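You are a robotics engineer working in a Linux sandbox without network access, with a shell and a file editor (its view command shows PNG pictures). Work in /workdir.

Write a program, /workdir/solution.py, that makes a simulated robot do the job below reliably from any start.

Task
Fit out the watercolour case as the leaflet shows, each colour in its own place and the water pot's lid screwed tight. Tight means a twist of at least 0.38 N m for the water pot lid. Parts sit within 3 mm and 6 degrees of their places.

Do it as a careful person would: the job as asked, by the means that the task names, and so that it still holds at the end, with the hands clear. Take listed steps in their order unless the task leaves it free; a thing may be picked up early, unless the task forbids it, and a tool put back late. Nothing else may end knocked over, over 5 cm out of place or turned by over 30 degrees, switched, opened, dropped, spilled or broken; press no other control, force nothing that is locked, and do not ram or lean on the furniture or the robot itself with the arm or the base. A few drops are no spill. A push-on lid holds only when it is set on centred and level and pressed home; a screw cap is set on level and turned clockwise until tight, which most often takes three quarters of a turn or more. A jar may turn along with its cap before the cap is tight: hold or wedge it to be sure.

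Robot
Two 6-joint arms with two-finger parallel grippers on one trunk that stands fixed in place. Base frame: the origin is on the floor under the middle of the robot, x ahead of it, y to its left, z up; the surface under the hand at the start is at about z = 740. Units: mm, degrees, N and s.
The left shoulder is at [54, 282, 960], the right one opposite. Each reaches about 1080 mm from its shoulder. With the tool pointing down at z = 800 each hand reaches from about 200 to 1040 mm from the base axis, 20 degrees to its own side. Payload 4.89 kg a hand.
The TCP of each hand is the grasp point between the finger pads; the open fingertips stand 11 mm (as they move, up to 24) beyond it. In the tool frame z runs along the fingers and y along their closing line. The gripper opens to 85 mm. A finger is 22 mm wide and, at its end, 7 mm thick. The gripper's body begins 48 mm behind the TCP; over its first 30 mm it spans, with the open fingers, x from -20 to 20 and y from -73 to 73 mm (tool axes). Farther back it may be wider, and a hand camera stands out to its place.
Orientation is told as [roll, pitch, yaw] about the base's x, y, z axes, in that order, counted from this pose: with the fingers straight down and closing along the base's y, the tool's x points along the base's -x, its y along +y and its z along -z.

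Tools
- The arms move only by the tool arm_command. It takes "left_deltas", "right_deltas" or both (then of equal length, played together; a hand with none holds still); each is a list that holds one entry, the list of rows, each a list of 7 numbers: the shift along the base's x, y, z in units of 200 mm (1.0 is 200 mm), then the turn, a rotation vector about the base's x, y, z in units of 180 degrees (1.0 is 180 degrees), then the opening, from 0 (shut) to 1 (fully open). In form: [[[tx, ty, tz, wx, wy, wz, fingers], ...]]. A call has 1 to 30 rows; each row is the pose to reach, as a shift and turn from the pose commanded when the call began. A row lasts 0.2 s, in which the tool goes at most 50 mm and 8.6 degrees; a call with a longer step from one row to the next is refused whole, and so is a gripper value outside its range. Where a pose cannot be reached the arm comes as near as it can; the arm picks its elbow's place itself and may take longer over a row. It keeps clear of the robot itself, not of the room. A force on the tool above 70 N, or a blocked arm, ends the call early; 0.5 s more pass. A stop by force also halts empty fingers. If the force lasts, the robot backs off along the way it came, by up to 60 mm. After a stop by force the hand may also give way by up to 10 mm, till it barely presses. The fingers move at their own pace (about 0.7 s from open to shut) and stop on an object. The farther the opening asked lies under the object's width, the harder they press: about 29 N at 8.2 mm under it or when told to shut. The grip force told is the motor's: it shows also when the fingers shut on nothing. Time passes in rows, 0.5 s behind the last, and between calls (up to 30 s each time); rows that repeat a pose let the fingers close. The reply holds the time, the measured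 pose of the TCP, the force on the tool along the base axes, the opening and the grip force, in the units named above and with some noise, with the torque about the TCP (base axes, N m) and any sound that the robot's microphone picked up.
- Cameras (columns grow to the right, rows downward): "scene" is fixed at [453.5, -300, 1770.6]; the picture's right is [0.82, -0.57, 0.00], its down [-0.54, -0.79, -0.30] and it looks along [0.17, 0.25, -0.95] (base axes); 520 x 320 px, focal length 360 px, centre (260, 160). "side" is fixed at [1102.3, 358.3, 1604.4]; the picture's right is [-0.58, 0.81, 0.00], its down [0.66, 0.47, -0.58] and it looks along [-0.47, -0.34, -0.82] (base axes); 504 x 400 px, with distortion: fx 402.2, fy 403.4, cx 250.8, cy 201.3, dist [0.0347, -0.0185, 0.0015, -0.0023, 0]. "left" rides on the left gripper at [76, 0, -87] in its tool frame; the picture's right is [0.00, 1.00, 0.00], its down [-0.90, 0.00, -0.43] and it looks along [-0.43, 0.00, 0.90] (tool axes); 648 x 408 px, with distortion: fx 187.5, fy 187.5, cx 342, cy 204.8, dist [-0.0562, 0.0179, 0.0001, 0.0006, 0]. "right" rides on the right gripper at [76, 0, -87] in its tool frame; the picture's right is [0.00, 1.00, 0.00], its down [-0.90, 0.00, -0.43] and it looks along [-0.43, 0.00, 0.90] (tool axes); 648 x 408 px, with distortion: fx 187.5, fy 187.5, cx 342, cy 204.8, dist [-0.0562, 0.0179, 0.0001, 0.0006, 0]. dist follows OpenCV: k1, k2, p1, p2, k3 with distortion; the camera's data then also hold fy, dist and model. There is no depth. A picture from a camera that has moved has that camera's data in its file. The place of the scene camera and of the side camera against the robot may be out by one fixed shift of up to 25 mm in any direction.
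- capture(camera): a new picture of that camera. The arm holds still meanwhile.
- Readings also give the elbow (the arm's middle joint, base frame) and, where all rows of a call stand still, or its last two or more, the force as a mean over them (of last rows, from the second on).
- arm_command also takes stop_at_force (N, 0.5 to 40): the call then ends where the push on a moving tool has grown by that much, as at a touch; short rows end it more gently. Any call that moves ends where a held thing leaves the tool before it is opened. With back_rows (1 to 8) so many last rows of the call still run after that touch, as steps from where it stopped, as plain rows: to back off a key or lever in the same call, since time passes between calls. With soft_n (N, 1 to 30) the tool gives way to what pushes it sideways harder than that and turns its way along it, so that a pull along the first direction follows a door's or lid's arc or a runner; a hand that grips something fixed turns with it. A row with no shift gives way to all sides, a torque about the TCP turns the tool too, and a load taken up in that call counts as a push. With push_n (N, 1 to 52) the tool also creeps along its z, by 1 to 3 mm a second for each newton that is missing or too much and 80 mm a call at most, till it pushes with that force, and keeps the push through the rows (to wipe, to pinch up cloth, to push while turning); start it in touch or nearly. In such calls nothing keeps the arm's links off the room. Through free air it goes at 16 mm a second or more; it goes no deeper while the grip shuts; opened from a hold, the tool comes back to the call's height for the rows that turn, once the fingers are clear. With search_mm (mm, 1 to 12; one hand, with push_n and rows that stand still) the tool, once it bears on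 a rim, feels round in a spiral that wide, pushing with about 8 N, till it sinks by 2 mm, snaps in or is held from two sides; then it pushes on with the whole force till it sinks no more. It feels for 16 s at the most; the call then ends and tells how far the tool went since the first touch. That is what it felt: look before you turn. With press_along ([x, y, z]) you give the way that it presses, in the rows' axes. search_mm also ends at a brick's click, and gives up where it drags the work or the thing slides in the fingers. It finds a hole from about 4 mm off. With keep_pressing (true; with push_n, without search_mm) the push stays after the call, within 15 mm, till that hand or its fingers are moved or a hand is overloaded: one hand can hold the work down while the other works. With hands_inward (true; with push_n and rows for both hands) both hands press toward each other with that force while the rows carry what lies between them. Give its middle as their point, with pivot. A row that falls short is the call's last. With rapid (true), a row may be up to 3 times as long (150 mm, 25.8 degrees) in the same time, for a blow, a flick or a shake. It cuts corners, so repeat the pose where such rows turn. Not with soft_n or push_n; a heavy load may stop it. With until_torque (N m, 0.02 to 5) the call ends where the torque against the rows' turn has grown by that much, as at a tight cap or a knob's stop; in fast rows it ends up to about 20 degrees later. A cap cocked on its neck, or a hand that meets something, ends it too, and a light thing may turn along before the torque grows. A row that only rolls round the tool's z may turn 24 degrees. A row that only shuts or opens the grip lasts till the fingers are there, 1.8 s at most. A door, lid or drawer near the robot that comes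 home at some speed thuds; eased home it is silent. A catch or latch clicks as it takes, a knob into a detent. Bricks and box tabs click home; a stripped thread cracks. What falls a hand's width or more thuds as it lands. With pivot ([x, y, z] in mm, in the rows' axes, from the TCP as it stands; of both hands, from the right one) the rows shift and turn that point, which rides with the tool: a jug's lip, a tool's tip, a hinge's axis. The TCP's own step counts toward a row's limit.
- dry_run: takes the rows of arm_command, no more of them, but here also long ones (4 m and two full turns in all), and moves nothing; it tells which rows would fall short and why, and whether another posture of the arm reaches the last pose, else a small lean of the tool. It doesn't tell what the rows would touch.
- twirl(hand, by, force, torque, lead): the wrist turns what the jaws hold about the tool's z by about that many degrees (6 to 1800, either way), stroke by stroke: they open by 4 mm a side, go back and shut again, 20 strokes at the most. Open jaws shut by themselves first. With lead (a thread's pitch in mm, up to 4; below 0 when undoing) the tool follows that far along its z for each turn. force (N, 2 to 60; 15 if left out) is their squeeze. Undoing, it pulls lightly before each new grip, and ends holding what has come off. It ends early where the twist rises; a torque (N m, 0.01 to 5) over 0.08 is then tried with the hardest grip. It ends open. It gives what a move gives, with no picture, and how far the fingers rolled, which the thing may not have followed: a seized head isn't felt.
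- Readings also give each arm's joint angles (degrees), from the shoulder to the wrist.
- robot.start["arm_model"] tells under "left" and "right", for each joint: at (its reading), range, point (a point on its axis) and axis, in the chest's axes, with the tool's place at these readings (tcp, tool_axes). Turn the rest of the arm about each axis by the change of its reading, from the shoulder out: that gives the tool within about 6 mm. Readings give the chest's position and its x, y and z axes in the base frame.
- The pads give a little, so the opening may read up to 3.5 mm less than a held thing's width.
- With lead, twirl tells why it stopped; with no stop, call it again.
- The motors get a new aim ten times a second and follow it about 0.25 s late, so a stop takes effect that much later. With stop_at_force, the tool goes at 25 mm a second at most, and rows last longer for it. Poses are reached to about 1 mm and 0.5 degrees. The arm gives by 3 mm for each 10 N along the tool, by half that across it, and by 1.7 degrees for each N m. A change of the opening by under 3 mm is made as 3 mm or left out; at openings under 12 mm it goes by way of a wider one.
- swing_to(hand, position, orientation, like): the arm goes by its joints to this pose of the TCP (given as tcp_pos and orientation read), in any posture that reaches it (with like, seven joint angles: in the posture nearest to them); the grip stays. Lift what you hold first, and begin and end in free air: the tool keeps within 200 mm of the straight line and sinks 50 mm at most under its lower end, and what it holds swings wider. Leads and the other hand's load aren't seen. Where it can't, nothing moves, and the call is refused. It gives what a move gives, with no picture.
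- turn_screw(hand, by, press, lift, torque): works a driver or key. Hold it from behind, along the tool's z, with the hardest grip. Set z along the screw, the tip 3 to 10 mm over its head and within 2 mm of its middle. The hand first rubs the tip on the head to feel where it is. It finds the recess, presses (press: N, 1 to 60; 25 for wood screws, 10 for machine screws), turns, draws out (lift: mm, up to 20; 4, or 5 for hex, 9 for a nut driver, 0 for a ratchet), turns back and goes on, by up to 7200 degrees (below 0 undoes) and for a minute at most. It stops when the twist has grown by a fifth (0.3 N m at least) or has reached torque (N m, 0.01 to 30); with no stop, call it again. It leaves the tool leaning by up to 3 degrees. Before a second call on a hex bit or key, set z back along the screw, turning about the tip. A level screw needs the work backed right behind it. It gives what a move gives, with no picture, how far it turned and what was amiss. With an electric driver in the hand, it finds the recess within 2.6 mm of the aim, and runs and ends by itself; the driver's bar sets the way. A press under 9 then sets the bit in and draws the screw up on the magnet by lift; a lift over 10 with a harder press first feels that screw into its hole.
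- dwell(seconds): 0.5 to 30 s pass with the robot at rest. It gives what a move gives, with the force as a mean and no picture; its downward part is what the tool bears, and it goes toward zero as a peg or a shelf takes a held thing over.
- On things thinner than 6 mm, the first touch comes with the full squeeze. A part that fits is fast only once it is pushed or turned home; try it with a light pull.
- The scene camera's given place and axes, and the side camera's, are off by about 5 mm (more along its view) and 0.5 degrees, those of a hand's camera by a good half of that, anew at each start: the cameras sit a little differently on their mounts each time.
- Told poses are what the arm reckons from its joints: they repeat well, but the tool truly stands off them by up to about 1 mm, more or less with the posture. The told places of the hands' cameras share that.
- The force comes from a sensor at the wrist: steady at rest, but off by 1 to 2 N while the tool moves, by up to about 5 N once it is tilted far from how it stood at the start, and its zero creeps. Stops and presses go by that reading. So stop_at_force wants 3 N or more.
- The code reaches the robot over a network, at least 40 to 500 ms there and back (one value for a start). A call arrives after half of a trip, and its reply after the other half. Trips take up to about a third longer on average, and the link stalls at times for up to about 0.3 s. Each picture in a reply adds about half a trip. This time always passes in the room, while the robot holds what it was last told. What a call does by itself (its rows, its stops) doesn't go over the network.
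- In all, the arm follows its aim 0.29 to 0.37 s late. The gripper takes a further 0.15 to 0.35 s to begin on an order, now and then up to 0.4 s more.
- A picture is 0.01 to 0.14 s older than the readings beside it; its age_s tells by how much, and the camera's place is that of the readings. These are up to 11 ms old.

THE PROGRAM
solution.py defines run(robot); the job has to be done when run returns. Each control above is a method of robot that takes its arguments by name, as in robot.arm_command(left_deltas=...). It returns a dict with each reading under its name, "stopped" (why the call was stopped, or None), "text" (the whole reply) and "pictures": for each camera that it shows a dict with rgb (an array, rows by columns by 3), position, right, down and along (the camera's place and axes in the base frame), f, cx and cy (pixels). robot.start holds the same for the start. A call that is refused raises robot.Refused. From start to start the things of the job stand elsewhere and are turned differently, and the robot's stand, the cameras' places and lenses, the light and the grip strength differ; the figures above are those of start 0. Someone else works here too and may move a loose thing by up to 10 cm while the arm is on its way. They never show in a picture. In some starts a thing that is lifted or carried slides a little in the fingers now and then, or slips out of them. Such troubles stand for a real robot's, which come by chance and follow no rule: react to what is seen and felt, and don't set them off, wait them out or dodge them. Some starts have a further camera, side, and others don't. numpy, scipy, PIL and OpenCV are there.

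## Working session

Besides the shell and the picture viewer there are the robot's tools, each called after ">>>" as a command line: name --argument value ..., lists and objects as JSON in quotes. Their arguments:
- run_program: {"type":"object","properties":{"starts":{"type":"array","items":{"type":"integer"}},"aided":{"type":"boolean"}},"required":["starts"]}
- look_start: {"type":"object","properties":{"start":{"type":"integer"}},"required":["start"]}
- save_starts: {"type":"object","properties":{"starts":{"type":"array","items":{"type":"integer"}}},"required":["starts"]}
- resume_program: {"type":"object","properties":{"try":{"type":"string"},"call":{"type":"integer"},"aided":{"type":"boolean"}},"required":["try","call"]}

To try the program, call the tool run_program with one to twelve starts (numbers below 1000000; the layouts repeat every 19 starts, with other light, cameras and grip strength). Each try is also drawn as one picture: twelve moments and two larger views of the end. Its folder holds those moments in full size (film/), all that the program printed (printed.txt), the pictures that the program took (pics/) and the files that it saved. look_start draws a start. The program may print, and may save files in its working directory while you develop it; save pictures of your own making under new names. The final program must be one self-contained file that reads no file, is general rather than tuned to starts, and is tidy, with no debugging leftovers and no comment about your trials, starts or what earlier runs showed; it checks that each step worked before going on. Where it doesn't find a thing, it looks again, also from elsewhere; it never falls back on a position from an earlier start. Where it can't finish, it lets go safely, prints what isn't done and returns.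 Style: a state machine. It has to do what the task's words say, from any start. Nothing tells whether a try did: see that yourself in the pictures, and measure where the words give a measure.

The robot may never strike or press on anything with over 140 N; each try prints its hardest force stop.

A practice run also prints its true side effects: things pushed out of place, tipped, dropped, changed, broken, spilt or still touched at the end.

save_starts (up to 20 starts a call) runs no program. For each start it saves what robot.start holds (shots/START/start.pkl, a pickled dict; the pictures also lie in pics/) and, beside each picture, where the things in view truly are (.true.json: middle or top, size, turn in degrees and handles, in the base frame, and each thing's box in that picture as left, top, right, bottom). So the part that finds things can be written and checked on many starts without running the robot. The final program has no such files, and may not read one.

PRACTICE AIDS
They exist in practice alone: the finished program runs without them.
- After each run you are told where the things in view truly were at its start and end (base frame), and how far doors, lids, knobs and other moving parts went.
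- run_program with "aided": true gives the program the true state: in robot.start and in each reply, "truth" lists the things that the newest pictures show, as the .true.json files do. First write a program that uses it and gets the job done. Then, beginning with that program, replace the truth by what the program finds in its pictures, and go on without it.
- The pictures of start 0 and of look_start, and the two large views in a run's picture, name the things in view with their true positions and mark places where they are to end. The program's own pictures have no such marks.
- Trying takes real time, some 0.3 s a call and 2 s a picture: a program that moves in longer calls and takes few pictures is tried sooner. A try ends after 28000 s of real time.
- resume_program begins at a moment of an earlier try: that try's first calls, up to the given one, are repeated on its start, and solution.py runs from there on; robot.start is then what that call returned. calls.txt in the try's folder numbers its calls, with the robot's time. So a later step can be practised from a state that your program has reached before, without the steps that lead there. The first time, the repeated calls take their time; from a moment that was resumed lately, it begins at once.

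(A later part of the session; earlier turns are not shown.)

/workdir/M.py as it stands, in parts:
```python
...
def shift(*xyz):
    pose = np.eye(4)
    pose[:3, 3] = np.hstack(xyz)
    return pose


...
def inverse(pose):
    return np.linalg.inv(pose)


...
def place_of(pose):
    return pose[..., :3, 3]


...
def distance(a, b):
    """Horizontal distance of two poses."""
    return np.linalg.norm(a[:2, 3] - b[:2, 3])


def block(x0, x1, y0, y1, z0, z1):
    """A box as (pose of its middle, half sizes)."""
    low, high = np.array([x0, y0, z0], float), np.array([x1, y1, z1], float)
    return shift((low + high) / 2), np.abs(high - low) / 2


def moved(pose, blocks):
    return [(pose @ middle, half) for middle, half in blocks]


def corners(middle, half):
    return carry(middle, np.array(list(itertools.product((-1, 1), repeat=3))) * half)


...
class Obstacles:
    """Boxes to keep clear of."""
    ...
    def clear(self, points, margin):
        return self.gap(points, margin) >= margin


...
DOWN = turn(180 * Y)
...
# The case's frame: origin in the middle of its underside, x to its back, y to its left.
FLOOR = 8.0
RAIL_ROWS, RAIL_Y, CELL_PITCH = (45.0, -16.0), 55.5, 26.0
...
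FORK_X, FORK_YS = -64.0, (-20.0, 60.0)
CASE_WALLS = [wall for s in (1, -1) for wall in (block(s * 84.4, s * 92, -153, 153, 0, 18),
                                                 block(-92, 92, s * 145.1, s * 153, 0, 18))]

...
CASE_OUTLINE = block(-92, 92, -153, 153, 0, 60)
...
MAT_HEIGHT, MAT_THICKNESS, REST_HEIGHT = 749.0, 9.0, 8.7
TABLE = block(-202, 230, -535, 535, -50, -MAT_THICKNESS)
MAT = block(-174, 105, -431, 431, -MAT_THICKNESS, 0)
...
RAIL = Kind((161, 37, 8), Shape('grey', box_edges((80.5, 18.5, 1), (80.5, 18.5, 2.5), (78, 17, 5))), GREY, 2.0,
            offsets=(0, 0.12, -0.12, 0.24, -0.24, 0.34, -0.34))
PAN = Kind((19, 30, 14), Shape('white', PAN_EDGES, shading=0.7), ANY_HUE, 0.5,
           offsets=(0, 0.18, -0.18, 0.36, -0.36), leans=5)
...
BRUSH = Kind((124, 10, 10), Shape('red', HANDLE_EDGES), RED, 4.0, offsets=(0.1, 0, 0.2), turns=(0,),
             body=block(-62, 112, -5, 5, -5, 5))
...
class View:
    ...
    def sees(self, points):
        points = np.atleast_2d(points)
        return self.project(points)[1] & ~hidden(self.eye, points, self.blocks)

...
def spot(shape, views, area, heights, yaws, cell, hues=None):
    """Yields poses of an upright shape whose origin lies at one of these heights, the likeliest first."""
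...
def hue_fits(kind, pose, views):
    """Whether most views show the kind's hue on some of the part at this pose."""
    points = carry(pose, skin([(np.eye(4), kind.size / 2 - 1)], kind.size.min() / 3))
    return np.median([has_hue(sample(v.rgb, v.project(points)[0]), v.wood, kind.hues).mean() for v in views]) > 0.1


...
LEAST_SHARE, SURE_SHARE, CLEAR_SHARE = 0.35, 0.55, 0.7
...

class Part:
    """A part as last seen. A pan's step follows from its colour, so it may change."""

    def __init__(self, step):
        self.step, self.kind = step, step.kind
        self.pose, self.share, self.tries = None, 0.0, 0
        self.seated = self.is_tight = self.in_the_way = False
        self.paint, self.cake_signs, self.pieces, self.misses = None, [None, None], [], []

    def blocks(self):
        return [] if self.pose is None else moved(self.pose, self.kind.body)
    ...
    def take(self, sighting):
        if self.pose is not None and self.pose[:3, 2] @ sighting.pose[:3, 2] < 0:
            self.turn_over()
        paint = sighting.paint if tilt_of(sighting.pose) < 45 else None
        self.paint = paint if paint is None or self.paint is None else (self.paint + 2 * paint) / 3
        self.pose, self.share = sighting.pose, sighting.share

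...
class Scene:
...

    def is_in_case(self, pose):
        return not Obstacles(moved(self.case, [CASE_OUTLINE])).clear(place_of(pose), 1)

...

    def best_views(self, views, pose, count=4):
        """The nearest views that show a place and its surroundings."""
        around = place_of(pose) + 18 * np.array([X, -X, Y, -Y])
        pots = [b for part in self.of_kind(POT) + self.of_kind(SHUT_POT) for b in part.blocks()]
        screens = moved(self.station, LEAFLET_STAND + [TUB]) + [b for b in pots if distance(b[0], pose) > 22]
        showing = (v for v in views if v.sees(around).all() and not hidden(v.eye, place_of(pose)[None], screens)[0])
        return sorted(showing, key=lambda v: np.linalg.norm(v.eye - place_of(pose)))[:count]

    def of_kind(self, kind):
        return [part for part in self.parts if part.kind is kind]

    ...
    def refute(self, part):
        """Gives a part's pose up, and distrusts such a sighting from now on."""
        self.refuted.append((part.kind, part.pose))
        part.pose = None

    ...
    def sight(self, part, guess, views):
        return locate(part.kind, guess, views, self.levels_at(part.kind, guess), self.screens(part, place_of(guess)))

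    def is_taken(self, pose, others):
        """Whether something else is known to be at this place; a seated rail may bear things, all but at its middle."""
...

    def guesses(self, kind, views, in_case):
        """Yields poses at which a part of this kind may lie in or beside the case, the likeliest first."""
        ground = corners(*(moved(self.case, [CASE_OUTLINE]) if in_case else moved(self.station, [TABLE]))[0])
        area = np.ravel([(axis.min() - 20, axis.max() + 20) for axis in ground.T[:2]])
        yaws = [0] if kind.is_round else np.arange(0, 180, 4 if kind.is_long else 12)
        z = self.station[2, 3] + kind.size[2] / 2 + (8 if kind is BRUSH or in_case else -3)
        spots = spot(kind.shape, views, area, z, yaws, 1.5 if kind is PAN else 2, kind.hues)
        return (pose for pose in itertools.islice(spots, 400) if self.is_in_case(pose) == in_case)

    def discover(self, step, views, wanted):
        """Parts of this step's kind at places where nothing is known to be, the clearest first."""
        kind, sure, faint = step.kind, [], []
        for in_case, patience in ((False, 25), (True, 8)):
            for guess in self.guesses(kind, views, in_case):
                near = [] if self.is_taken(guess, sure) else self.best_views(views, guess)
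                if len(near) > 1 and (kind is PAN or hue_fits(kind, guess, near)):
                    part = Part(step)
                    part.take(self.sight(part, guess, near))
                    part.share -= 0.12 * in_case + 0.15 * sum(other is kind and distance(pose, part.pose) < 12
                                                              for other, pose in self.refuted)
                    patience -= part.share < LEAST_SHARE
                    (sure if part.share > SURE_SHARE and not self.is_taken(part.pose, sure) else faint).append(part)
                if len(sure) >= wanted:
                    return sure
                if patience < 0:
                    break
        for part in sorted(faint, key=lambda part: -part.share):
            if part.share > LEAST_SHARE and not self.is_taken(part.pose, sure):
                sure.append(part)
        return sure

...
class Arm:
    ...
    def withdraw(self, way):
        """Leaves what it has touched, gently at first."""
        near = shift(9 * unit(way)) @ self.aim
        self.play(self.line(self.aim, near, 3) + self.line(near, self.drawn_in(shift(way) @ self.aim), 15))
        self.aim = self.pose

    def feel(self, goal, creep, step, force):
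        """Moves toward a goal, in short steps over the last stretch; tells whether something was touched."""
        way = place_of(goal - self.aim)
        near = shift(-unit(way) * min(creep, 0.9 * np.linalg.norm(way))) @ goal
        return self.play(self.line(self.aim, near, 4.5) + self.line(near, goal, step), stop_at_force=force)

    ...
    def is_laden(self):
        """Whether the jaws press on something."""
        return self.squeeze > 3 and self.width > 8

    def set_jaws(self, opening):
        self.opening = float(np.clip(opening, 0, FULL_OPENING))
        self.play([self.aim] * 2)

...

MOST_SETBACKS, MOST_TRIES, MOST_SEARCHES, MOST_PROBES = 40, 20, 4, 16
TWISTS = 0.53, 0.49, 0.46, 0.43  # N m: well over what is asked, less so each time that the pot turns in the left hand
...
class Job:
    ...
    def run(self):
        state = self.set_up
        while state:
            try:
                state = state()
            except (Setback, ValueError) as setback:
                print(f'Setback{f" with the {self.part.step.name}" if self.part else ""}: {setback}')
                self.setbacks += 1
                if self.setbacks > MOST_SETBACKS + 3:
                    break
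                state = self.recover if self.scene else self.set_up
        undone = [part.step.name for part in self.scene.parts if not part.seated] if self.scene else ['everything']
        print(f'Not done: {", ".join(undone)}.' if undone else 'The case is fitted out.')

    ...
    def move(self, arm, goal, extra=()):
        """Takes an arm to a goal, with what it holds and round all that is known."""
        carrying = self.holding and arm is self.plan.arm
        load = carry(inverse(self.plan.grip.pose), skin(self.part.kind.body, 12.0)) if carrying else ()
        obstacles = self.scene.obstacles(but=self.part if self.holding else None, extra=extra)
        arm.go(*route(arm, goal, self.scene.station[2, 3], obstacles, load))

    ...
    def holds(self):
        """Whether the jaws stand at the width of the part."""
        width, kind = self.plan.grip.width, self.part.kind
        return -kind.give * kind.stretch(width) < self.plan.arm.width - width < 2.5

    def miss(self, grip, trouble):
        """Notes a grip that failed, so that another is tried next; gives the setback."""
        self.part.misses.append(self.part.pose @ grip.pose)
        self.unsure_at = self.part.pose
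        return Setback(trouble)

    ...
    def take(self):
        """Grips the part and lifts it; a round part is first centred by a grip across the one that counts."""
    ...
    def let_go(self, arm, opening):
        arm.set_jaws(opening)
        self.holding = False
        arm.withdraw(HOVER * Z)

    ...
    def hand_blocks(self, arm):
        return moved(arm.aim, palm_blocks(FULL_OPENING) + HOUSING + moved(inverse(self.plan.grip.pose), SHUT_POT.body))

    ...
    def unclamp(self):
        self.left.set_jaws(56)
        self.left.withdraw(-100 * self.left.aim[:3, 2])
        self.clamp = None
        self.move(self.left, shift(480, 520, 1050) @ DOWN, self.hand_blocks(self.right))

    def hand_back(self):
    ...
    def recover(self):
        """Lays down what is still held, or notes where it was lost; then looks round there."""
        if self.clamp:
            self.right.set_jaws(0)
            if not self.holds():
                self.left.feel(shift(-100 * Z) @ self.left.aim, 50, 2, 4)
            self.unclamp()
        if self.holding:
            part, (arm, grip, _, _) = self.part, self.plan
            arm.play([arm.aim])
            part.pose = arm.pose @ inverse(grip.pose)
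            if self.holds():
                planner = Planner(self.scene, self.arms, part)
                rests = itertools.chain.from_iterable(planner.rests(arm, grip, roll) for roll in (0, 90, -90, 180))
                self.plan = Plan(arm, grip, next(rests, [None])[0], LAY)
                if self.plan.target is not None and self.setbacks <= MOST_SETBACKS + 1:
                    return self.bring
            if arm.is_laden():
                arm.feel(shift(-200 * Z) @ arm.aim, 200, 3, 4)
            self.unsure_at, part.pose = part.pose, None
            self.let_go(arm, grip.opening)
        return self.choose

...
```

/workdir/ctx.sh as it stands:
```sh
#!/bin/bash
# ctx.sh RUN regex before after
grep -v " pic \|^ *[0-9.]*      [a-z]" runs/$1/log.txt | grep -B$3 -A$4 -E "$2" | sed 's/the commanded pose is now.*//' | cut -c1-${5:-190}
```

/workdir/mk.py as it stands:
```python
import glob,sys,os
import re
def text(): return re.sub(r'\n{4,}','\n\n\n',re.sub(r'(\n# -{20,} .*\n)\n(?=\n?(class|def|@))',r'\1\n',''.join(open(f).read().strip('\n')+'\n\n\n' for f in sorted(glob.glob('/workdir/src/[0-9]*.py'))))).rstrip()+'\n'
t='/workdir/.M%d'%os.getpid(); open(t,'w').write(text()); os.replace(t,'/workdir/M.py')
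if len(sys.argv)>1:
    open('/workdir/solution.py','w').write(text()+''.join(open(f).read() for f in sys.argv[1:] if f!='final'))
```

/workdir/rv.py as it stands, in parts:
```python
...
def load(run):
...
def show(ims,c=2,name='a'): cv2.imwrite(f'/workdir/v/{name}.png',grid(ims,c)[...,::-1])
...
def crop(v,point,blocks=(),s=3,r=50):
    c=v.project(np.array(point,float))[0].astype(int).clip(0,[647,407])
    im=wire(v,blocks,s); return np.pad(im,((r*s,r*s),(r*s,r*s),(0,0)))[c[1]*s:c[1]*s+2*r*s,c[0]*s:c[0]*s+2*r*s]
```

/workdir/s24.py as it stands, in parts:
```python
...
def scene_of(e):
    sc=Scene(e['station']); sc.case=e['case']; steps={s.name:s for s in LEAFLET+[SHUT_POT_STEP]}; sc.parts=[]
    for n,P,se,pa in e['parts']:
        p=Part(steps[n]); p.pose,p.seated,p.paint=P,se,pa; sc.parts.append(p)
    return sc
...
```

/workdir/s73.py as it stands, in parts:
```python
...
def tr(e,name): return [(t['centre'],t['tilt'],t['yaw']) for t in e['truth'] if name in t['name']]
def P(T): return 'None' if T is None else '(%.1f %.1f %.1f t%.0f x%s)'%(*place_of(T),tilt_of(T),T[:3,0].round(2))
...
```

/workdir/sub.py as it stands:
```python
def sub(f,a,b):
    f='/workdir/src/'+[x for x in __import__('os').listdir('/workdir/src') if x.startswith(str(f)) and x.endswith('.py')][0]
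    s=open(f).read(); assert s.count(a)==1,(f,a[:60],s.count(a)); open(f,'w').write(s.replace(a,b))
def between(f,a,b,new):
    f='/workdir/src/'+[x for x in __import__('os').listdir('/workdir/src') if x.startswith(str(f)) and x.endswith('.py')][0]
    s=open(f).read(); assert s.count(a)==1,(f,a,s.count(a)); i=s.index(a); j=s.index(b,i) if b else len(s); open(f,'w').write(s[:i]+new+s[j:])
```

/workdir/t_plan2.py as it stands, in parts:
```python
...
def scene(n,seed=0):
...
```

View /workdir/v/a.png

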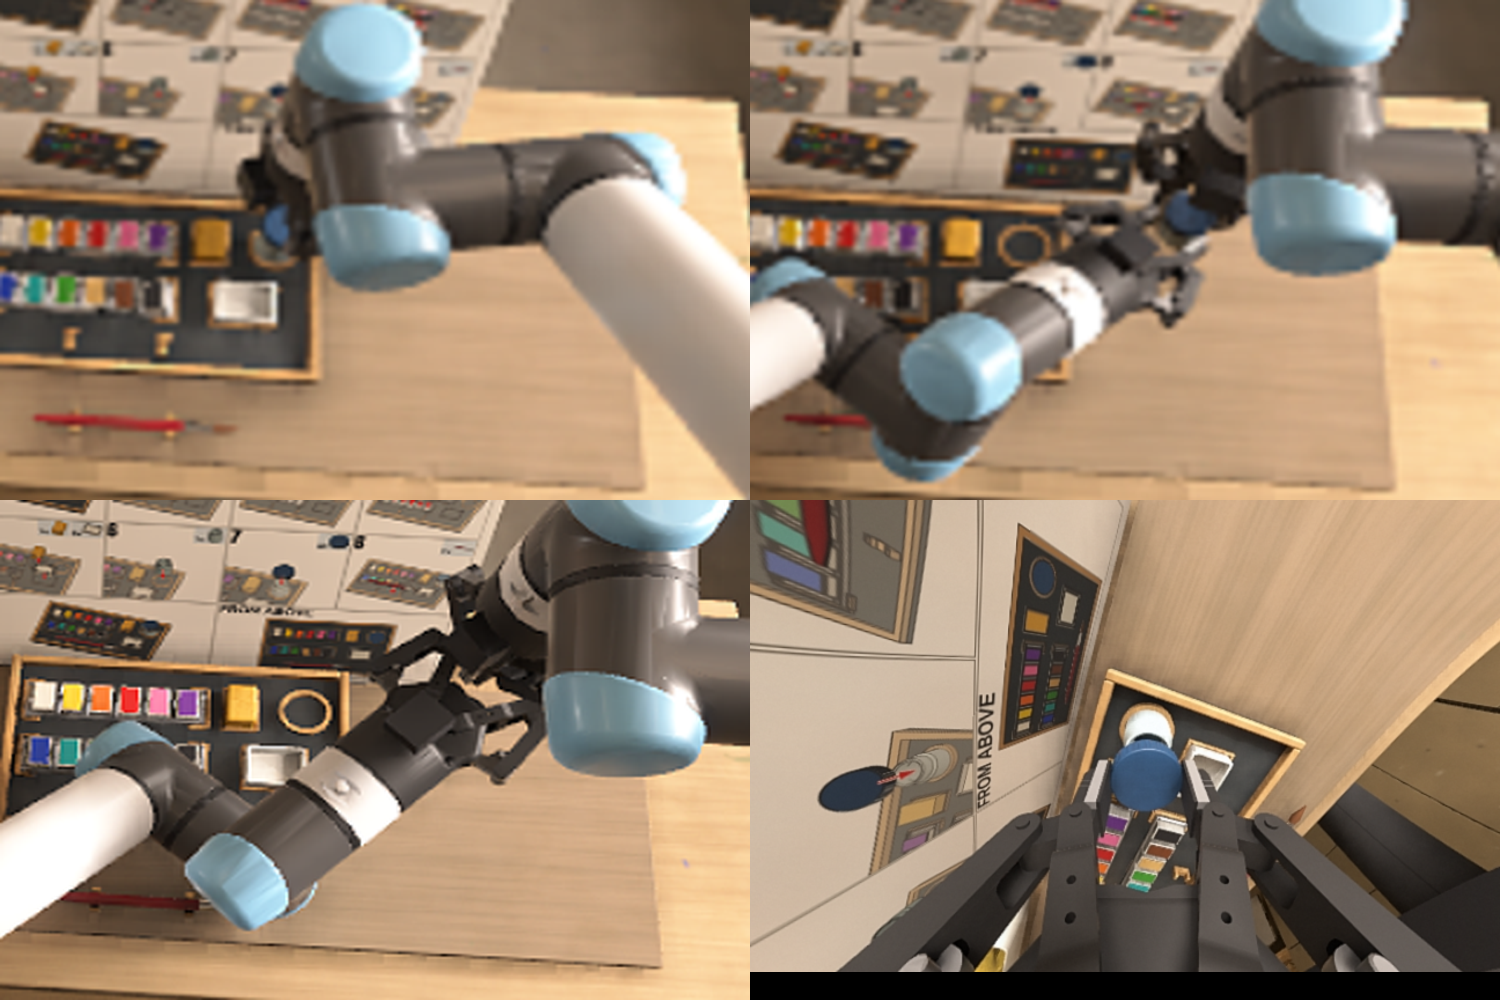

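```bash
cd /workdir && for r in runs/025_start2*; do echo -n "$(basename $r) strokes $(grep -c until_torque $r/log.txt) probes $(grep -c "push_n': 12" $r/log.txt); "; done; echo; ./ctx.sh 025_start200 " hand_back " 10 10 200
```

```text
025_start200 strokes 8 probes 1; 025_start201 strokes 8 probes 3; 025_start202 strokes 8 probes 2; 025_start203 strokes 8 probes 1; 025_start204 strokes 8 probes 2; 025_start205 strokes 8 probes 6; 025_start206 strokes 8 probes 1; 025_start207 strokes 8 probes 1; 025_start208 strokes 8 probes 4; 025_start209 strokes 8 probes 1; 025_start210 strokes 8 probes 1; 025_start211 strokes 8 probes 1; 
1028.2    #487 r 10  o50 [705.6, -190.9, 892.1] [0.3, 0.1, 170.0] F [-0.5, -0.4, -0.2] T [0.05, -0.06, 0.01] w 50.5 0.0  
1030.6    #488 r 2  o0 [705.7, -190.5, 892.4] [0.2, 0.1, 170.0] F [-0.1, 0.4, -0.3] T [0.08, -0.07, 0.03] w 40.9 40.8  
1032.4    #489 r 16 {'until_torque': 0.15} o0 [705.7, -190.4, 892.3] [0.3, 0.1, 158.9] F [-0.1, -0.3, -0.2] T [0.13, -0.04, -0.25] w 40.9 40.7 stopped in row 5 (right hand): the torque grew by the amo
1033.8    #490 r 2  o0 [705.7, -190.4, 892.3] [0.3, 0.1, 158.0] F [-0.1, -1.2, -0.5] T [0.11, 0.05, 0.25] w 40.9 39.9  
1035.3    #491 r 2  o0 [705.7, -190.4, 892.3] [0.4, 0.1, 155.9] F [-0.5, -1.1, 0.0] T [0.09, 0.0, 0.32] w 40.9 40.4  
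1036.8    #492 r 2  o0 [705.7, -190.5, 892.3] [0.4, 0.1, 154.0] F [0.0, -1.0, -0.4] T [0.11, 0.01, 0.36] w 40.9 40.1  
1038.2    #493 r 2  o0 [705.7, -190.4, 892.3] [0.4, 0.1, 152.2] F [-0.1, -1.0, -0.2] T [0.11, 0.01, 0.42] w 40.9 40.2  
1039.6    #494 r 2  o0 [705.7, -190.4, 892.3] [0.5, 0.1, 150.5] F [-0.1, -0.9, -0.1] T [0.1, 0.01, 0.47] w 40.9 40.3  
1041.1    #495 r 2  o0 [705.7, -190.4, 892.3] [0.5, 0.1, 148.3] F [-0.4, -0.8, -0.3] T [0.09, -0.07, 0.52] w 40.9 41.3  
1042.5    #496 r 2  o0 [705.7, -190.4, 892.3] [0.5, 0.1, 146.7] F [0.1, -1.1, -0.3] T [0.13, 0.03, 0.56] w 40.9 40.8  
1042.5 hand_back shut water pot cpu55
1044.3    #497 r 2  o50 [705.7, -190.4, 892.2] [0.5, 0.1, 145.7] F [0.2, -1.3, -0.2] T [0.18, 0.04, 0.02] w 50.5 0.1  
1045.9    #498 r 3  o50 [705.7, -190.4, 892.0] [0.0, -0.1, 135.6] F [0.0, -0.6, -0.8] T [0.09, 0.01, 0.02] w 50.5 0.0  
1048.6    #499 r 2  o0 [705.9, -190.2, 892.2] [-0.1, -0.1, 135.6] F [0.3, -0.1, -0.3] T [0.09, 0.0, 0.03] w 40.3 40.2  
1050.5    #500 l 2  o56 [691.8, -180.9, 847.6] [-0.5, -64.8, -34.9] F [0.3, -1.0, 1.6] T [0.13, 0.24, 0.1] w 56.1 0.1  
1053.5    #501 l 10  o56 [618.1, -128.8, 890.8] [-0.5, -64.9, -34.9] F [0.0, -1.7, 1.7] T [0.2, 0.22, 0.19] w 56.1 0.0  
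1058.1    #502 l 17  o56 [479.7, 519.7, 1049.3] [-0.2, 0.0, 0.0] F [-0.9, -0.3, 0.6] T [0.02, -0.16, 0.0] w 56.1 0.1  
1058.1 bring shut water pot cpu55
1063.2    #503 r 20  o0 [711.1, -74.8, 844.5] [-0.1, 0.2, 0.8] F [-0.7, -0.9, -0.6] T [0.12, -0.08, 0.02] w 40.3 40.5  
1063.2   held  case (664.8 39.9 749.2|t0.0 y0.2)
1063.2 seat shut water pot cpu56
```

```bash
cd /workdir && ./ctx.sh 027_start219 "SETBACK stopped in row 5 .right" 22 14 190; grep -h -A0 "push_n': 12" runs/025_start2*/log.txt | cut -c1-150 | head -30
```

```text
2145.9 bring shut water pot cpu252
2149.5    #1081 r 13  o55 [709.2, -101.3, 857.7] [-0.2, 0.2, 32.7] F [0.3, 0.2, -0.4] T [-0.03, 0.07, 0.03] w 54.4 0.0  
2149.5   SETBACK TEST DROP
2149.5 recover shut water pot cpu252
2151.6    #1082 r 1  o0 [709.1, -101.2, 857.6] [-0.2, 0.2, 32.8] F [0.3, 0.3, -0.3] T [-0.04, 0.07, 0.03] w 0.0 29.2  
2153.8    #1083 r 2  o55 [709.1, -101.2, 857.6] [-0.2, 0.2, 32.8] F [0.3, -0.1, -0.4] T [0.02, 0.07, 0.03] w 54.8 0.1  
2155.9    #1084 r 6  o55 [708.9, -101.2, 902.5] [-0.2, 0.2, 32.8] F [0.0, 0.6, -0.7] T [-0.1, 0.04, 0.02] w 54.8 0.1  
2155.9 seek shut water pot cpu252
2158.1    #1085 r 6  o85 [710.7, -167.0, 852.2] [-0.1, -0.1, -0.1] F [-0.3, 1.3, -0.2] T [-0.18, 0.0, 0.03] w 84.8 0.1  
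2161.2    #1087 r 4  o85 [710.6, -35.9, 851.8] [-0.1, -0.1, 0.0] F [-0.1, 0.3, -0.6] T [-0.04, 0.03, 0.02] w 84.8 0.2  
2164.2    #1089 r 3  o85 [781.2, -36.2, 892.2] [-0.1, -0.1, 0.0] F [-0.4, 0.2, -0.5] T [-0.04, -0.01, 0.02] w 84.8 0.0  
2166.4    #1091 r 4  o85 [781.6, -167.2, 892.5] [0.0, -0.1, 0.0] F [-1.1, 0.6, -1.1] T [-0.07, -0.1, 0.03] w 84.8 0.1  
2166.4   case (664.4 40.4 749.2|t0.0 y0.1) mounts [array([-0.7, -0.9, -1.4]), array([-0.2, -0.1,  0.4])]
2166.4 look shut water pot cpu254
2172.6    #1093 r 13  o55 [681.3, -81.1, 878.7] [0.1, -20.2, 92.5] F [0.4, -0.1, -1.9] T [0.12, 0.1, 0.05] w 54.8 0.0  
2174.9    #1095 r 4  o55 [720.4, -169.7, 826.2] [0.1, -20.2, 92.4] F [-0.4, 0.9, -1.5] T [-0.06, 0.01, 0.02] w 54.8 0.0  
2174.9   seen (719.2 -148.8 768.8|t87.0 y-175.9) 0.79  plan right lay (718.6 -153.3 783.5|t17.2 h91.8) > (705.2 -177.6 782.6|t60.0 h90.0) w41/55
2174.9 take shut water pot cpu255
2177.0    #1097 r 2  o55 [717.7, -163.1, 817.0] [-2.9, -17.4, 92.5] F [0.3, 0.3, -1.6] T [0.02, 0.06, 0.05] w 54.8 0.1  
2180.3    #1098 r 12 {'stop_at_force': 6} o55 [718.5, -152.8, 783.5] [-2.8, -17.4, 92.5] F [0.0, -0.1, -1.4] T [0.07, 0.04, 0.04] w 54.8 0.0  
2182.3    #1099 r 2  o31 [718.6, -152.9, 783.7] [-2.9, -17.4, 92.5] F [0.0, -0.1, -0.9] T [0.06, -0.02, 0.03] w 40.8 30.8  
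2184.3    #1100 r 5  o31 [718.2, -153.0, 815.4] [-2.9, -17.4, 92.5] F [0.3, 0.6, -1.9] T [0.01, 0.08, 0.04] w 30.8 0.0 stopped in row 5 (right hand): the held thing left the tool; 
2184.3   SETBACK stopped in row 5 (right hand): the held thing left the tool; 
2184.3 recover shut water pot cpu255
2185.5    #1101 r 1  o31 [718.3, -153.0, 815.1] [-2.8, -17.4, 92.5] F [0.3, 0.9, -2.0] T [-0.04, 0.09, 0.03] w 30.8 0.0  
2187.4    #1102 r 2  o55 [718.3, -153.0, 815.1] [-2.8, -17.4, 92.5] F [0.3, 0.9, -1.7] T [-0.04, 0.09, 0.03] w 54.8 0.1  
2189.6    #1103 r 6  o55 [718.3, -153.1, 860.4] [-2.9, -17.4, 92.5] F [0.1, 0.9, -2.2] T [-0.03, 0.04, 0.02] w 54.8 0.0  
2189.6 seek shut water pot cpu255
2193.1    #1104 r 13  o85 [719.8, -213.7, 852.4] [0.0, 0.0, 0.0] F [0.5, 0.5, -0.5] T [-0.07, 0.12, 0.03] w 84.8 0.0  
2196.3    #1106 r 4  o85 [720.2, -83.2, 852.0] [0.0, 0.0, 0.1] F [0.5, 0.5, -0.9] T [-0.08, 0.11, 0.02] w 84.8 0.0  
2198.4    #1108 r 3  o85 [781.5, -83.4, 892.0] [0.0, 0.1, 0.1] F [0.3, 0.4, -0.9] T [-0.06, 0.07, 0.02] w 84.8 0.1  
2200.6    #1110 r 4  o85 [781.2, -214.6, 891.8] [0.0, 0.0, 0.1] F [-0.3, 0.4, -0.5] T [-0.04, 0.01, 0.03] w 84.8 0.1  
2200.6   NOTSEATED sponge 4
2200.6   case (664.6 40.2 749.2|t0.0 y0.2) mounts [array([-0.7, -0.9, -1.4]), array([-0.2, -0.1,  0.4])]
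2200.6 look sponge cpu256
2205.1    #1112 r 8  o40 [709.7, 57.0, 855.9] [-0.1, 0.1, 0.1] F [0.3, -0.2, -0.5] T [0.02, 0.08, 0.03] w 40.0 0.0  
2207.3    #1114 r 3  o40 [710.3, -18.2, 836.1] [0.0, 0.1, 0.1] F [-0.1, 0.6, -0.6] T [-0.07, 0.04, 0.02] w 40.0 0.0  
 906.1    #447 r 6 {'push_n': 12} o31 [710.7, -74.1, 818.9] [-0.3, -0.1, 110.3] F [-1.9, -1.2, 11.0] T [0.11, -0.08, 0.02] w 40.9 36.2  
--
 915.0    #485 r 6 {'push_n': 12} o31 [761.9, -74.5, 823.8] [-0.5, 0.4, 110.0] F [0.4, 0.1, 12.5] T [-0.05, -0.2, 0.02] w 40.8 39.8  
--
 922.9    #490 r 6 {'push_n': 12} o31 [762.5, -74.3, 823.9] [0.2, 0.1, 110.0] F [0.4, -0.7, 11.1] T [-0.13, -0.13, 0.0] w 40.8 39.2  
--
 931.6    #495 r 6 {'push_n': 12} o31 [761.4, -74.3, 819.2] [0.0, -0.3, 110.5] F [-0.1, 0.1, 11.2] T [0.01, 0.0, 0.03] w 40.8 39.6  
--
 954.1    #437 r 6 {'push_n': 12} o31 [711.0, -174.1, 821.7] [0.3, 0.1, 109.7] F [-2.6, -0.9, 12.9] T [-0.18, 0.21, 0.01] w 40.3 27.1  
--
 963.2    #442 r 6 {'push_n': 12} o31 [710.2, -174.3, 821.7] [-0.2, 0.2, 110.3] F [-1.4, 0.0, 10.8] T [-0.1, 0.1, 0.02] w 40.3 27.3  
--
 960.2    #556 r 6 {'push_n': 12} o31 [862.0, -274.1, 819.7] [0.0, 0.2, 109.9] F [-1.4, 1.3, 11.5] T [0.1, -0.1, -0.03] w 40.8 26.0  
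--
 883.8    #451 r 6 {'push_n': 12} o31 [861.2, -124.1, 823.1] [-0.1, -0.4, 110.1] F [-1.4, 0.7, 11.1] T [0.14, -0.1, 0.03] w 40.8 23.7  
--
 893.0    #456 r 6 {'push_n': 12} o31 [861.1, -123.4, 818.5] [0.1, 0.2, 109.7] F [-3.3, -0.7, 13.5] T [-0.01, -0.08, 0.02] w 40.8 23.2  
--
 813.6    #400 r 6 {'push_n': 12} o31 [711.6, -174.7, 823.6] [-0.4, -0.5, 110.5] F [-2.4, 1.2, 11.6] T [0.07, -0.02, 0.02] w 40.8 29.4  
--
 822.8    #405 r 6 {'push_n': 12} o31 [711.2, -174.1, 823.7] [-0.2, -0.1, 110.5] F [-2.5, 1.5, 11.4] T [0.04, -0.12, 0.01] w 40.8 29.6  
--
 831.8    #410 r 6 {'push_n': 12} o31 [710.6, -173.8, 824.1] [0.0, 0.2, 110.0] F [-1.2, 0.4, 11.1] T [0.14, -0.25, 0.01] w 40.8 29.6  
--
 840.8    #415 r 6 {'push_n': 12} o31 [712.0, -172.4, 823.5] [-0.2, 0.4, 110.5] F [-0.5, 1.7, 12.7] T [-0.02, -0.26, 0.01] w 40.8 28.6  
--
 849.8    #420 r 6 {'push_n': 12} o31 [712.6, -172.4, 823.2] [0.3, 0.2, 110.0] F [-1.1, 0.3, 12.6] T [-0.28, -0.19, 0.0] w 40.8 29.8  
--
 859.9    #425 r 6 {'push_n': 12} o31 [711.5, -172.9, 819.1] [0.2, -0.2, 110.5] F [-1.0, 0.0, 11.0] T [-0.12, -0.19, -0.01] w 40.8 28.7  
--
```

```bash
cd /workdir && export OMP_NUM_THREADS=1 && python - <<'E'
from sub import *
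between(9,"        state = self.set_up\n        while state:","        undone = [",
'''        state, in_a_row = self.set_up, 0
        while state and in_a_row < MOST_IN_A_ROW and self.setbacks <= MOST_SETBACKS + 3:
            try:
                state, in_a_row = state(), 0
            except (Setback, ValueError) as setback:
                print(f'Setback{f" with the {self.part.step.name}" if self.part else ""}: {setback}')
                self.setbacks, in_a_row = self.setbacks + 1, in_a_row + 1
                state = self.recover if self.scene else self.set_up
''')
sub(9,"MOST_SETBACKS, MOST_TRIES, MOST_SEARCHES, MOST_PROBES = 40, 20, 4, 16","MOST_SETBACKS, MOST_IN_A_ROW, MOST_TRIES, MOST_SEARCHES, MOST_PROBES = 40, 5, 20, 4, 16")
sub(9,'''        self.left.set_jaws(56)
        self.left.withdraw(-100 * self.left.aim[:3, 2])
        self.clamp = None
        self.move(self.left, shift(480, 520, 1050) @ DOWN, self.hand_blocks(self.right))
''','''        """The left hand lets go of the pot and leaves by the way that it came."""
        left = self.left
        left.set_jaws(56)
        left.withdraw(place_of(self.clamp.holder @ shift(-100 * Z) - left.aim))
        self.clamp = None
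        self.move(left, shift(480, 520, 1050) @ DOWN, self.hand_blocks(self.right))
''')
sub(9,'''            self.right.set_jaws(0)
            if not self.holds():
                self.left.feel(shift(-100 * Z) @ self.left.aim, 50, 2, 4)
            self.unclamp()
''','''            self.right.set_jaws(0)
            self.unclamp()
''')
# rails across the case
between(6,"    def is_in_case(self, pose):","    def best_views(",
'''    def is_at_case(self, pose, margin=1):
        return not Obstacles(moved(self.case, [CASE_OUTLINE])).clear(place_of(pose), margin)

    def levels_at(self, kind, pose):
        """The heights of what a part may lie on there; a long one may bridge the case's fittings and walls."""
        beyond = (np.abs(place_of(inverse(self.station @ MAT[0]) @ pose)) - MAT[1])[:2].max()
        if self.is_at_case(pose):
            levels = [FLOOR, FLOOR + (6 if kind is BRUSH else 3)] + [WALL_HEIGHT - 4, WALL_HEIGHT] * int(kind.is_long)
        else:
            levels = [0] * int(beyond < kind.size.max() / 2) + [-MAT_THICKNESS] * int(beyond > -15) \\
                + [REST_HEIGHT] * int(kind is BRUSH or kind is RAIL and self.is_at_case(pose, OVERHANG))
        return self.station[2, 3] + np.array(levels)

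''')
between(6,"    def guesses(self, kind, views, in_case):","    def discover(",
'''    def guesses(self, kind, views, in_case):
        """Yields poses at which a part of this kind may lie in or beside the case, the likeliest first."""
        ground = corners(*(moved(self.case, [CASE_OUTLINE]) if in_case else moved(self.station, [TABLE]))[0])
        bridging = in_case and kind.is_long
        margin = OVERHANG if bridging else 1
        area = np.ravel([(axis.min() - 20 - margin, axis.max() + 20 + margin) for axis in ground.T[:2]])
        yaws = [0] if kind.is_round else np.arange(0, 180, 4 if kind.is_long else 12)
        levels = [FLOOR if kind is BRUSH or in_case else -3] + [WALL_HEIGHT] * int(bridging)
        heights = self.station[2, 3] + kind.size[2] / 2 + np.array(levels)
        spots = spot(kind.shape, views, area, heights, yaws, 1.5 if kind is PAN else 2, kind.hues)
        return (pose for pose in itertools.islice(spots, 400) if self.is_at_case(pose, margin) == in_case)

''')
sub(6,"\n\nclass Part:","\nOVERHANG = 40  # how far beside the case the middle of a long part may be that leans on it\n\n\nclass Part:")
sub(3,"FLOOR = 8.0","FLOOR, WALL_HEIGHT = 8.0, 18.0")
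sub(3,'''(block(s * 84.4, s * 92, -153, 153, 0, 18),
                                                 block(-92, 92, s * 145.1, s * 153, 0, 18))]''','''(block(s * 84.4, s * 92, -153, 153, 0, WALL_HEIGHT),
                                                 block(-92, 92, s * 145.1, s * 153, 0, WALL_HEIGHT))]''')
E
grep -n "is_in_case" src/* *.py | grep -v "^M.py\|solution.py"; python mk.py; cat s73.py | head -30; time python t_rail.py 2>&1 | cut -c1-170
```

```text
e1.py:67:        return (pose for pose in itertools.islice(spots, 400) if self.is_in_case(pose) == in_case)
t_stat.py:25:        out.append((n,rank,ok,d.min(),S.is_in_case(g),s.share,*lv,s.paint is not None,S.is_taken(s.pose)))
from s24 import *
import re
def after(run,pat,k=0,m=4):
    """views following the k-th log line matching pat"""
    L=open(f'runs/{run}/log.txt').read().split('\n'); i=[j for j,l in enumerate(L) if re.search(pat,l)][k]
    return [int(re.search(r'#(\d+)',l).group(1)) for l in L[i:] if re.search(r'#\d+ pic',l)][:m]
def tr(e,name): return [(t['centre'],t['tilt'],t['yaw']) for t in e['truth'] if name in t['name']]
def P(T): return 'None' if T is None else '(%.1f %.1f %.1f t%.0f x%s)'%(*place_of(T),tilt_of(T),T[:3,0].round(2))
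if __name__=='__main__':
  ims=[]
  for s,k,name in ((212,0,'back rail'),(213,1,'front rail'),(215,0,'back rail'),(216,1,'front rail'),(217,0,'back rail'),(218,1,'front rail'),(219,1,'front rail')):
    run=f'027_start{s}'; V=load(run); ns=after(run,'SETBACK (TEST|stopped)',k,5)
    e=V[ns[0]]; T=[t for t in tr(e,'rail') if t[0][2]>753.5 and t[1]>1] or tr(e,'rail'); print(s,ns,T,[P(p[1]) for p in V[ns[4]]['parts'] if p[0]==name])
    ims+=[crop(V[n]['view'],T[0][0],s=2,r=90) for n in (ns[0],ns[2])]
  show(ims,4)
022_start106 99 seek seat [699.0, 96.0, 761.0] 0 [-0.27 -0.1   0.04 -0.39  0.    0.44] 7s
022_start107 97 seek seat [649.0, -4.0, 761.0] 0 [106.62 118.28   1.53  -1.96 117.67   0.53] 5s
022_start110 96 seek seat [649.0, -4.0, 761.0] 0 [146.18 119.22  -4.62  -2.25 116.25   0.57] 2s
024_start117 96 seek seat [760.0, 96.0, 761.0] 180 [ 0.11  0.61  2.92 -0.02 -0.    0.49] 6s
024_start117 148 look seat [760.0, 96.0, 761.0] 180 [ 0.46 -0.17  2.92  0.05 -0.    0.51] 0s
024_start117 706 look seat [761.0, 96.0, 761.0] 180 [-0.09  0.18  4.16 -0.31 -2.68  0.75] 0s
024_start117 715 seek seat [762.0, 96.0, 761.0] 180 [-0.13  0.24  2.92 -0.26 -0.    0.46] 8s
027_start213 134 seek odd [729.0, -173.0, 769.0] 12 [-50.45 179.66  -7.7    8.89 105.29   0.64] 4s
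027_start214 135 seek seat [699.0, 46.0, 761.0] 0 [345.9  170.05 -17.18  33.37 180.     0.56] 3s
027_start216 89 seek odd [666.0, -40.0, 766.0] 1 [-0.26 -0.26  0.76 -0.21 -1.    0.44] 5s
027_start216 101 look odd [666.0, -40.0, 766.0] 1 [-0.91  0.21  2.62  0.01  0.41  0.62] 0s
027_start217 97 look mat [767.0, -219.0, 753.0] 0 [ 0.23  0.36 -0.14 -0.26  0.    0.38] 0s
027_start218 130 seek odd [627.0, -314.0, 771.0] 13 [ 64.74 178.47  -4.17  -6.62 112.23   0.49] 8s
027_start219 203 look odd [649.0, 86.0, 764.0] 2 [ 5.15 -0.07  0.2   0.08 -2.    0.63] 0s
('look', 'mat') 37 / 38 rms [0.44 0.32 0.24 0.23 0.  ] share [0.68 0.82]
('look', 'odd') 21 / 23 rms [0.53 0.47 0.88 0.32 0.95] share [0.63 0.81]
('look', 'seat') 1 / 2 rms [0. 0. 0. 0. 0.] share [0. 0.]
('seek', 'mat') 3 / 3 rms [0.7  0.7  0.15 0.41 0.  ] share [0.77 0.78]
('seek', 'odd') 14 / 17 rms [0.75 0.68 0.84 0.48 1.4 ] share [0.54 0.72]
('seek', 'seat') 32 / 38 rms [0.66 0.61 0.24 0.3  0.  ] share [0.45 0.59]
real	2m26.006s
user	4m31.614s
sys	0m0.891s
```

```bash
cd /workdir && export OMP_NUM_THREADS=1 && python - <<'E'
from sub import *
between(6,"    def discover(self, step, views, wanted):","        for part in sorted(faint",
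'''    def doubt(self, part, in_case):
        """What a new sighting loses of its share: for lying oddly, and for having been refuted."""
        upness = part.pose[2, 2] if part.kind is RAIL else 1
        refuted = sum(kind is part.kind and distance(pose, part.pose) < 12 for kind, pose in self.refuted)
        return 0.12 * (in_case or upness < 0.7) + 0.2 * (abs(upness) < 0.7) + 0.15 * refuted

    def discover(self, step, views, wanted):
        """Parts of this step's kind at places where nothing is known to be, the clearest first."""
        kind, sure, faint = step.kind, [], []
        is_astray = any(part.pose is None or self.is_at_case(part.pose) and not part.seated
                        for part in self.of_kind(kind))
        for in_case, patience in [(False, 25)] + [(True, 8)] * is_astray:
            for guess in self.guesses(kind, views, in_case):
                near = [] if self.is_taken(guess, sure) else self.best_views(views, guess)
                if len(near) > 1 and (kind is PAN or hue_fits(kind, guess, near)):
                    part = Part(step)
                    part.take(self.sight(part, guess, near))
                    part.share -= self.doubt(part, in_case)
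                    patience -= part.share < LEAST_SHARE
                    (sure if part.share > SURE_SHARE and not self.is_taken(part.pose, sure) else faint).append(part)
                if len(sure) >= wanted:
                    return sure
                if patience < 0:
                    break
''')
sub(9,'''        if not self.holds():
            self.let_go(arm, grip.opening)
            raise self.miss(grip, 'the grip missed')
''','''        if not self.holds():
            setback = self.miss(grip, 'the grip missed')
            if not arm.is_laden():
                self.scene.refute(self.part)
            self.let_go(arm, grip.opening)
            raise setback
''')
E
python mk.py; cat s72.py; cat s24.py | head -40; grep -n "SETBACK" runs/027_start215/log.txt | tail -24 | cut -c1-100; cat > s77.py <<'E'
from s73 import *
V=load('027_start215'); n=max(V); e=V[n]; sc=scene_of(e)
for k in sorted(V)[::-1]:
    r=[p for p in V[k]['parts'] if p[0]=='red pan'][0]
    if r[1] is not None: print(k,V[k]['state'],P(r[1]),P(inverse(sc.case)@r[1]),tr(V[k],'red paint')); break
ks=sorted(V)[-12:]
show([crop(V[k]['view'],[695,111,756],s=3,r=60) for k in ks if V[k]['view'].sees(np.array([695,111,756.]))[0]][:4],4)
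E
python s77.py
```

```text
from s24 import *
from t_plan2 import arms_of
V=load('026_start117')
for ns in ((120,122),(303,305)):
    sc=scene_of(V[ns[0]]); vs=[V[n]['view'] for n in ns]; p=sc.parts[1]; p.take(sc.sight(p,p.pose,vs))
    sp=[q for q in sc.parts if q.kind is SPONGE][0]; sp.pose=shift(779.5,-160,759.1)
    arms=arms_of(117)
    for way in (Planner.direct,Planner.topple,Planner.detour,Planner.nudge):
        t0=time.time(); pl=way(Planner(sc,arms,p),p.pose); print(way.__name__,pl and (pl.arm.name,pl.grip.pose[:3,3]),'%.1f'%(time.time()-t0))
from rv import *
import sys
def scene_of(e):
    sc=Scene(e['station']); sc.case=e['case']; steps={s.name:s for s in LEAFLET+[SHUT_POT_STEP]}; sc.parts=[]
    for n,P,se,pa in e['parts']:
        p=Part(steps[n]); p.pose,p.seated,p.paint=P,se,pa; sc.parts.append(p)
    return sc
if __name__=='__main__':
    R={}
    for s in (0,4,5):
        V=load(f'013_start{s}')
        for e in V.values():
            if e['state']=='check':
                sc=scene_of(e); p=[p for p in sc.parts if p.step.name==e['part']][0]
                T,sh=sc.measure(p,[e['view']]); R.setdefault(('check',p.step.name.split()[-1]),[]).append([*sc.misfit(p,T),sh])
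        es=[e for e in V.values() if e['state']=='inspect']; sc=scene_of(es[-1]); vs=[e['view'] for e in es]; sc.follow_case(vs)
        for p in sc.parts:
            T,sh=sc.measure(p,sc.best_views(vs,p.pose)); R.setdefault(('insp',p.step.name.split()[-1]),[]).append([*sc.misfit(p,T),sh])
        if s==int(sys.argv[1]): show([v.rgb for v in vs],2)
    for k,r in sorted(R.items()): r=np.array(r); print(k,len(r),'dist',np.percentile(r[:,0],[50,100]),'ang',np.percentile(r[:,1],[50,100]),'share',np.percentile(r[:,2],[0,50,100]))
991: 736.7   SETBACK no way to take it
1023: 751.9   SETBACK no way to take it
1055: 767.0   SETBACK no way to take it
1087: 782.1   SETBACK no way to take it
1119: 797.3   SETBACK no way to take it
1151: 812.8   SETBACK no way to take it
1253: 881.7   SETBACK no way to take it
1290: 916.3   SETBACK no way to take it
1392: 978.5   SETBACK no way to take it
1425:1002.7   SETBACK no way to take it
1457:1016.5   SETBACK no way to take it
1489:1029.4   SETBACK no way to take it
1540:1083.5   SETBACK no way to take it
1574:1107.7   SETBACK no way to take it
1606:1123.2   SETBACK no way to take it
1708:1189.9   SETBACK no way to take it
1741:1212.7   SETBACK no way to take it
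1773:1227.7   SETBACK no way to take it
1805:1242.9   SETBACK no way to take it
1837:1257.9   SETBACK no way to take it
1869:1273.2   SETBACK no way to take it
1901:1288.2   SETBACK no way to take it
1933:1303.1   SETBACK no way to take it
1965:1318.2   SETBACK no way to take it
788 seek (696.1 110.7 756.1 t0 x[ 0.37  0.93 -0.  ]) (-119.5 70.5 7.0 t0 x[ 0.37  0.93 -0.  ]) [([695.0, 111.0, 756.0], 180, -111.0)]
```

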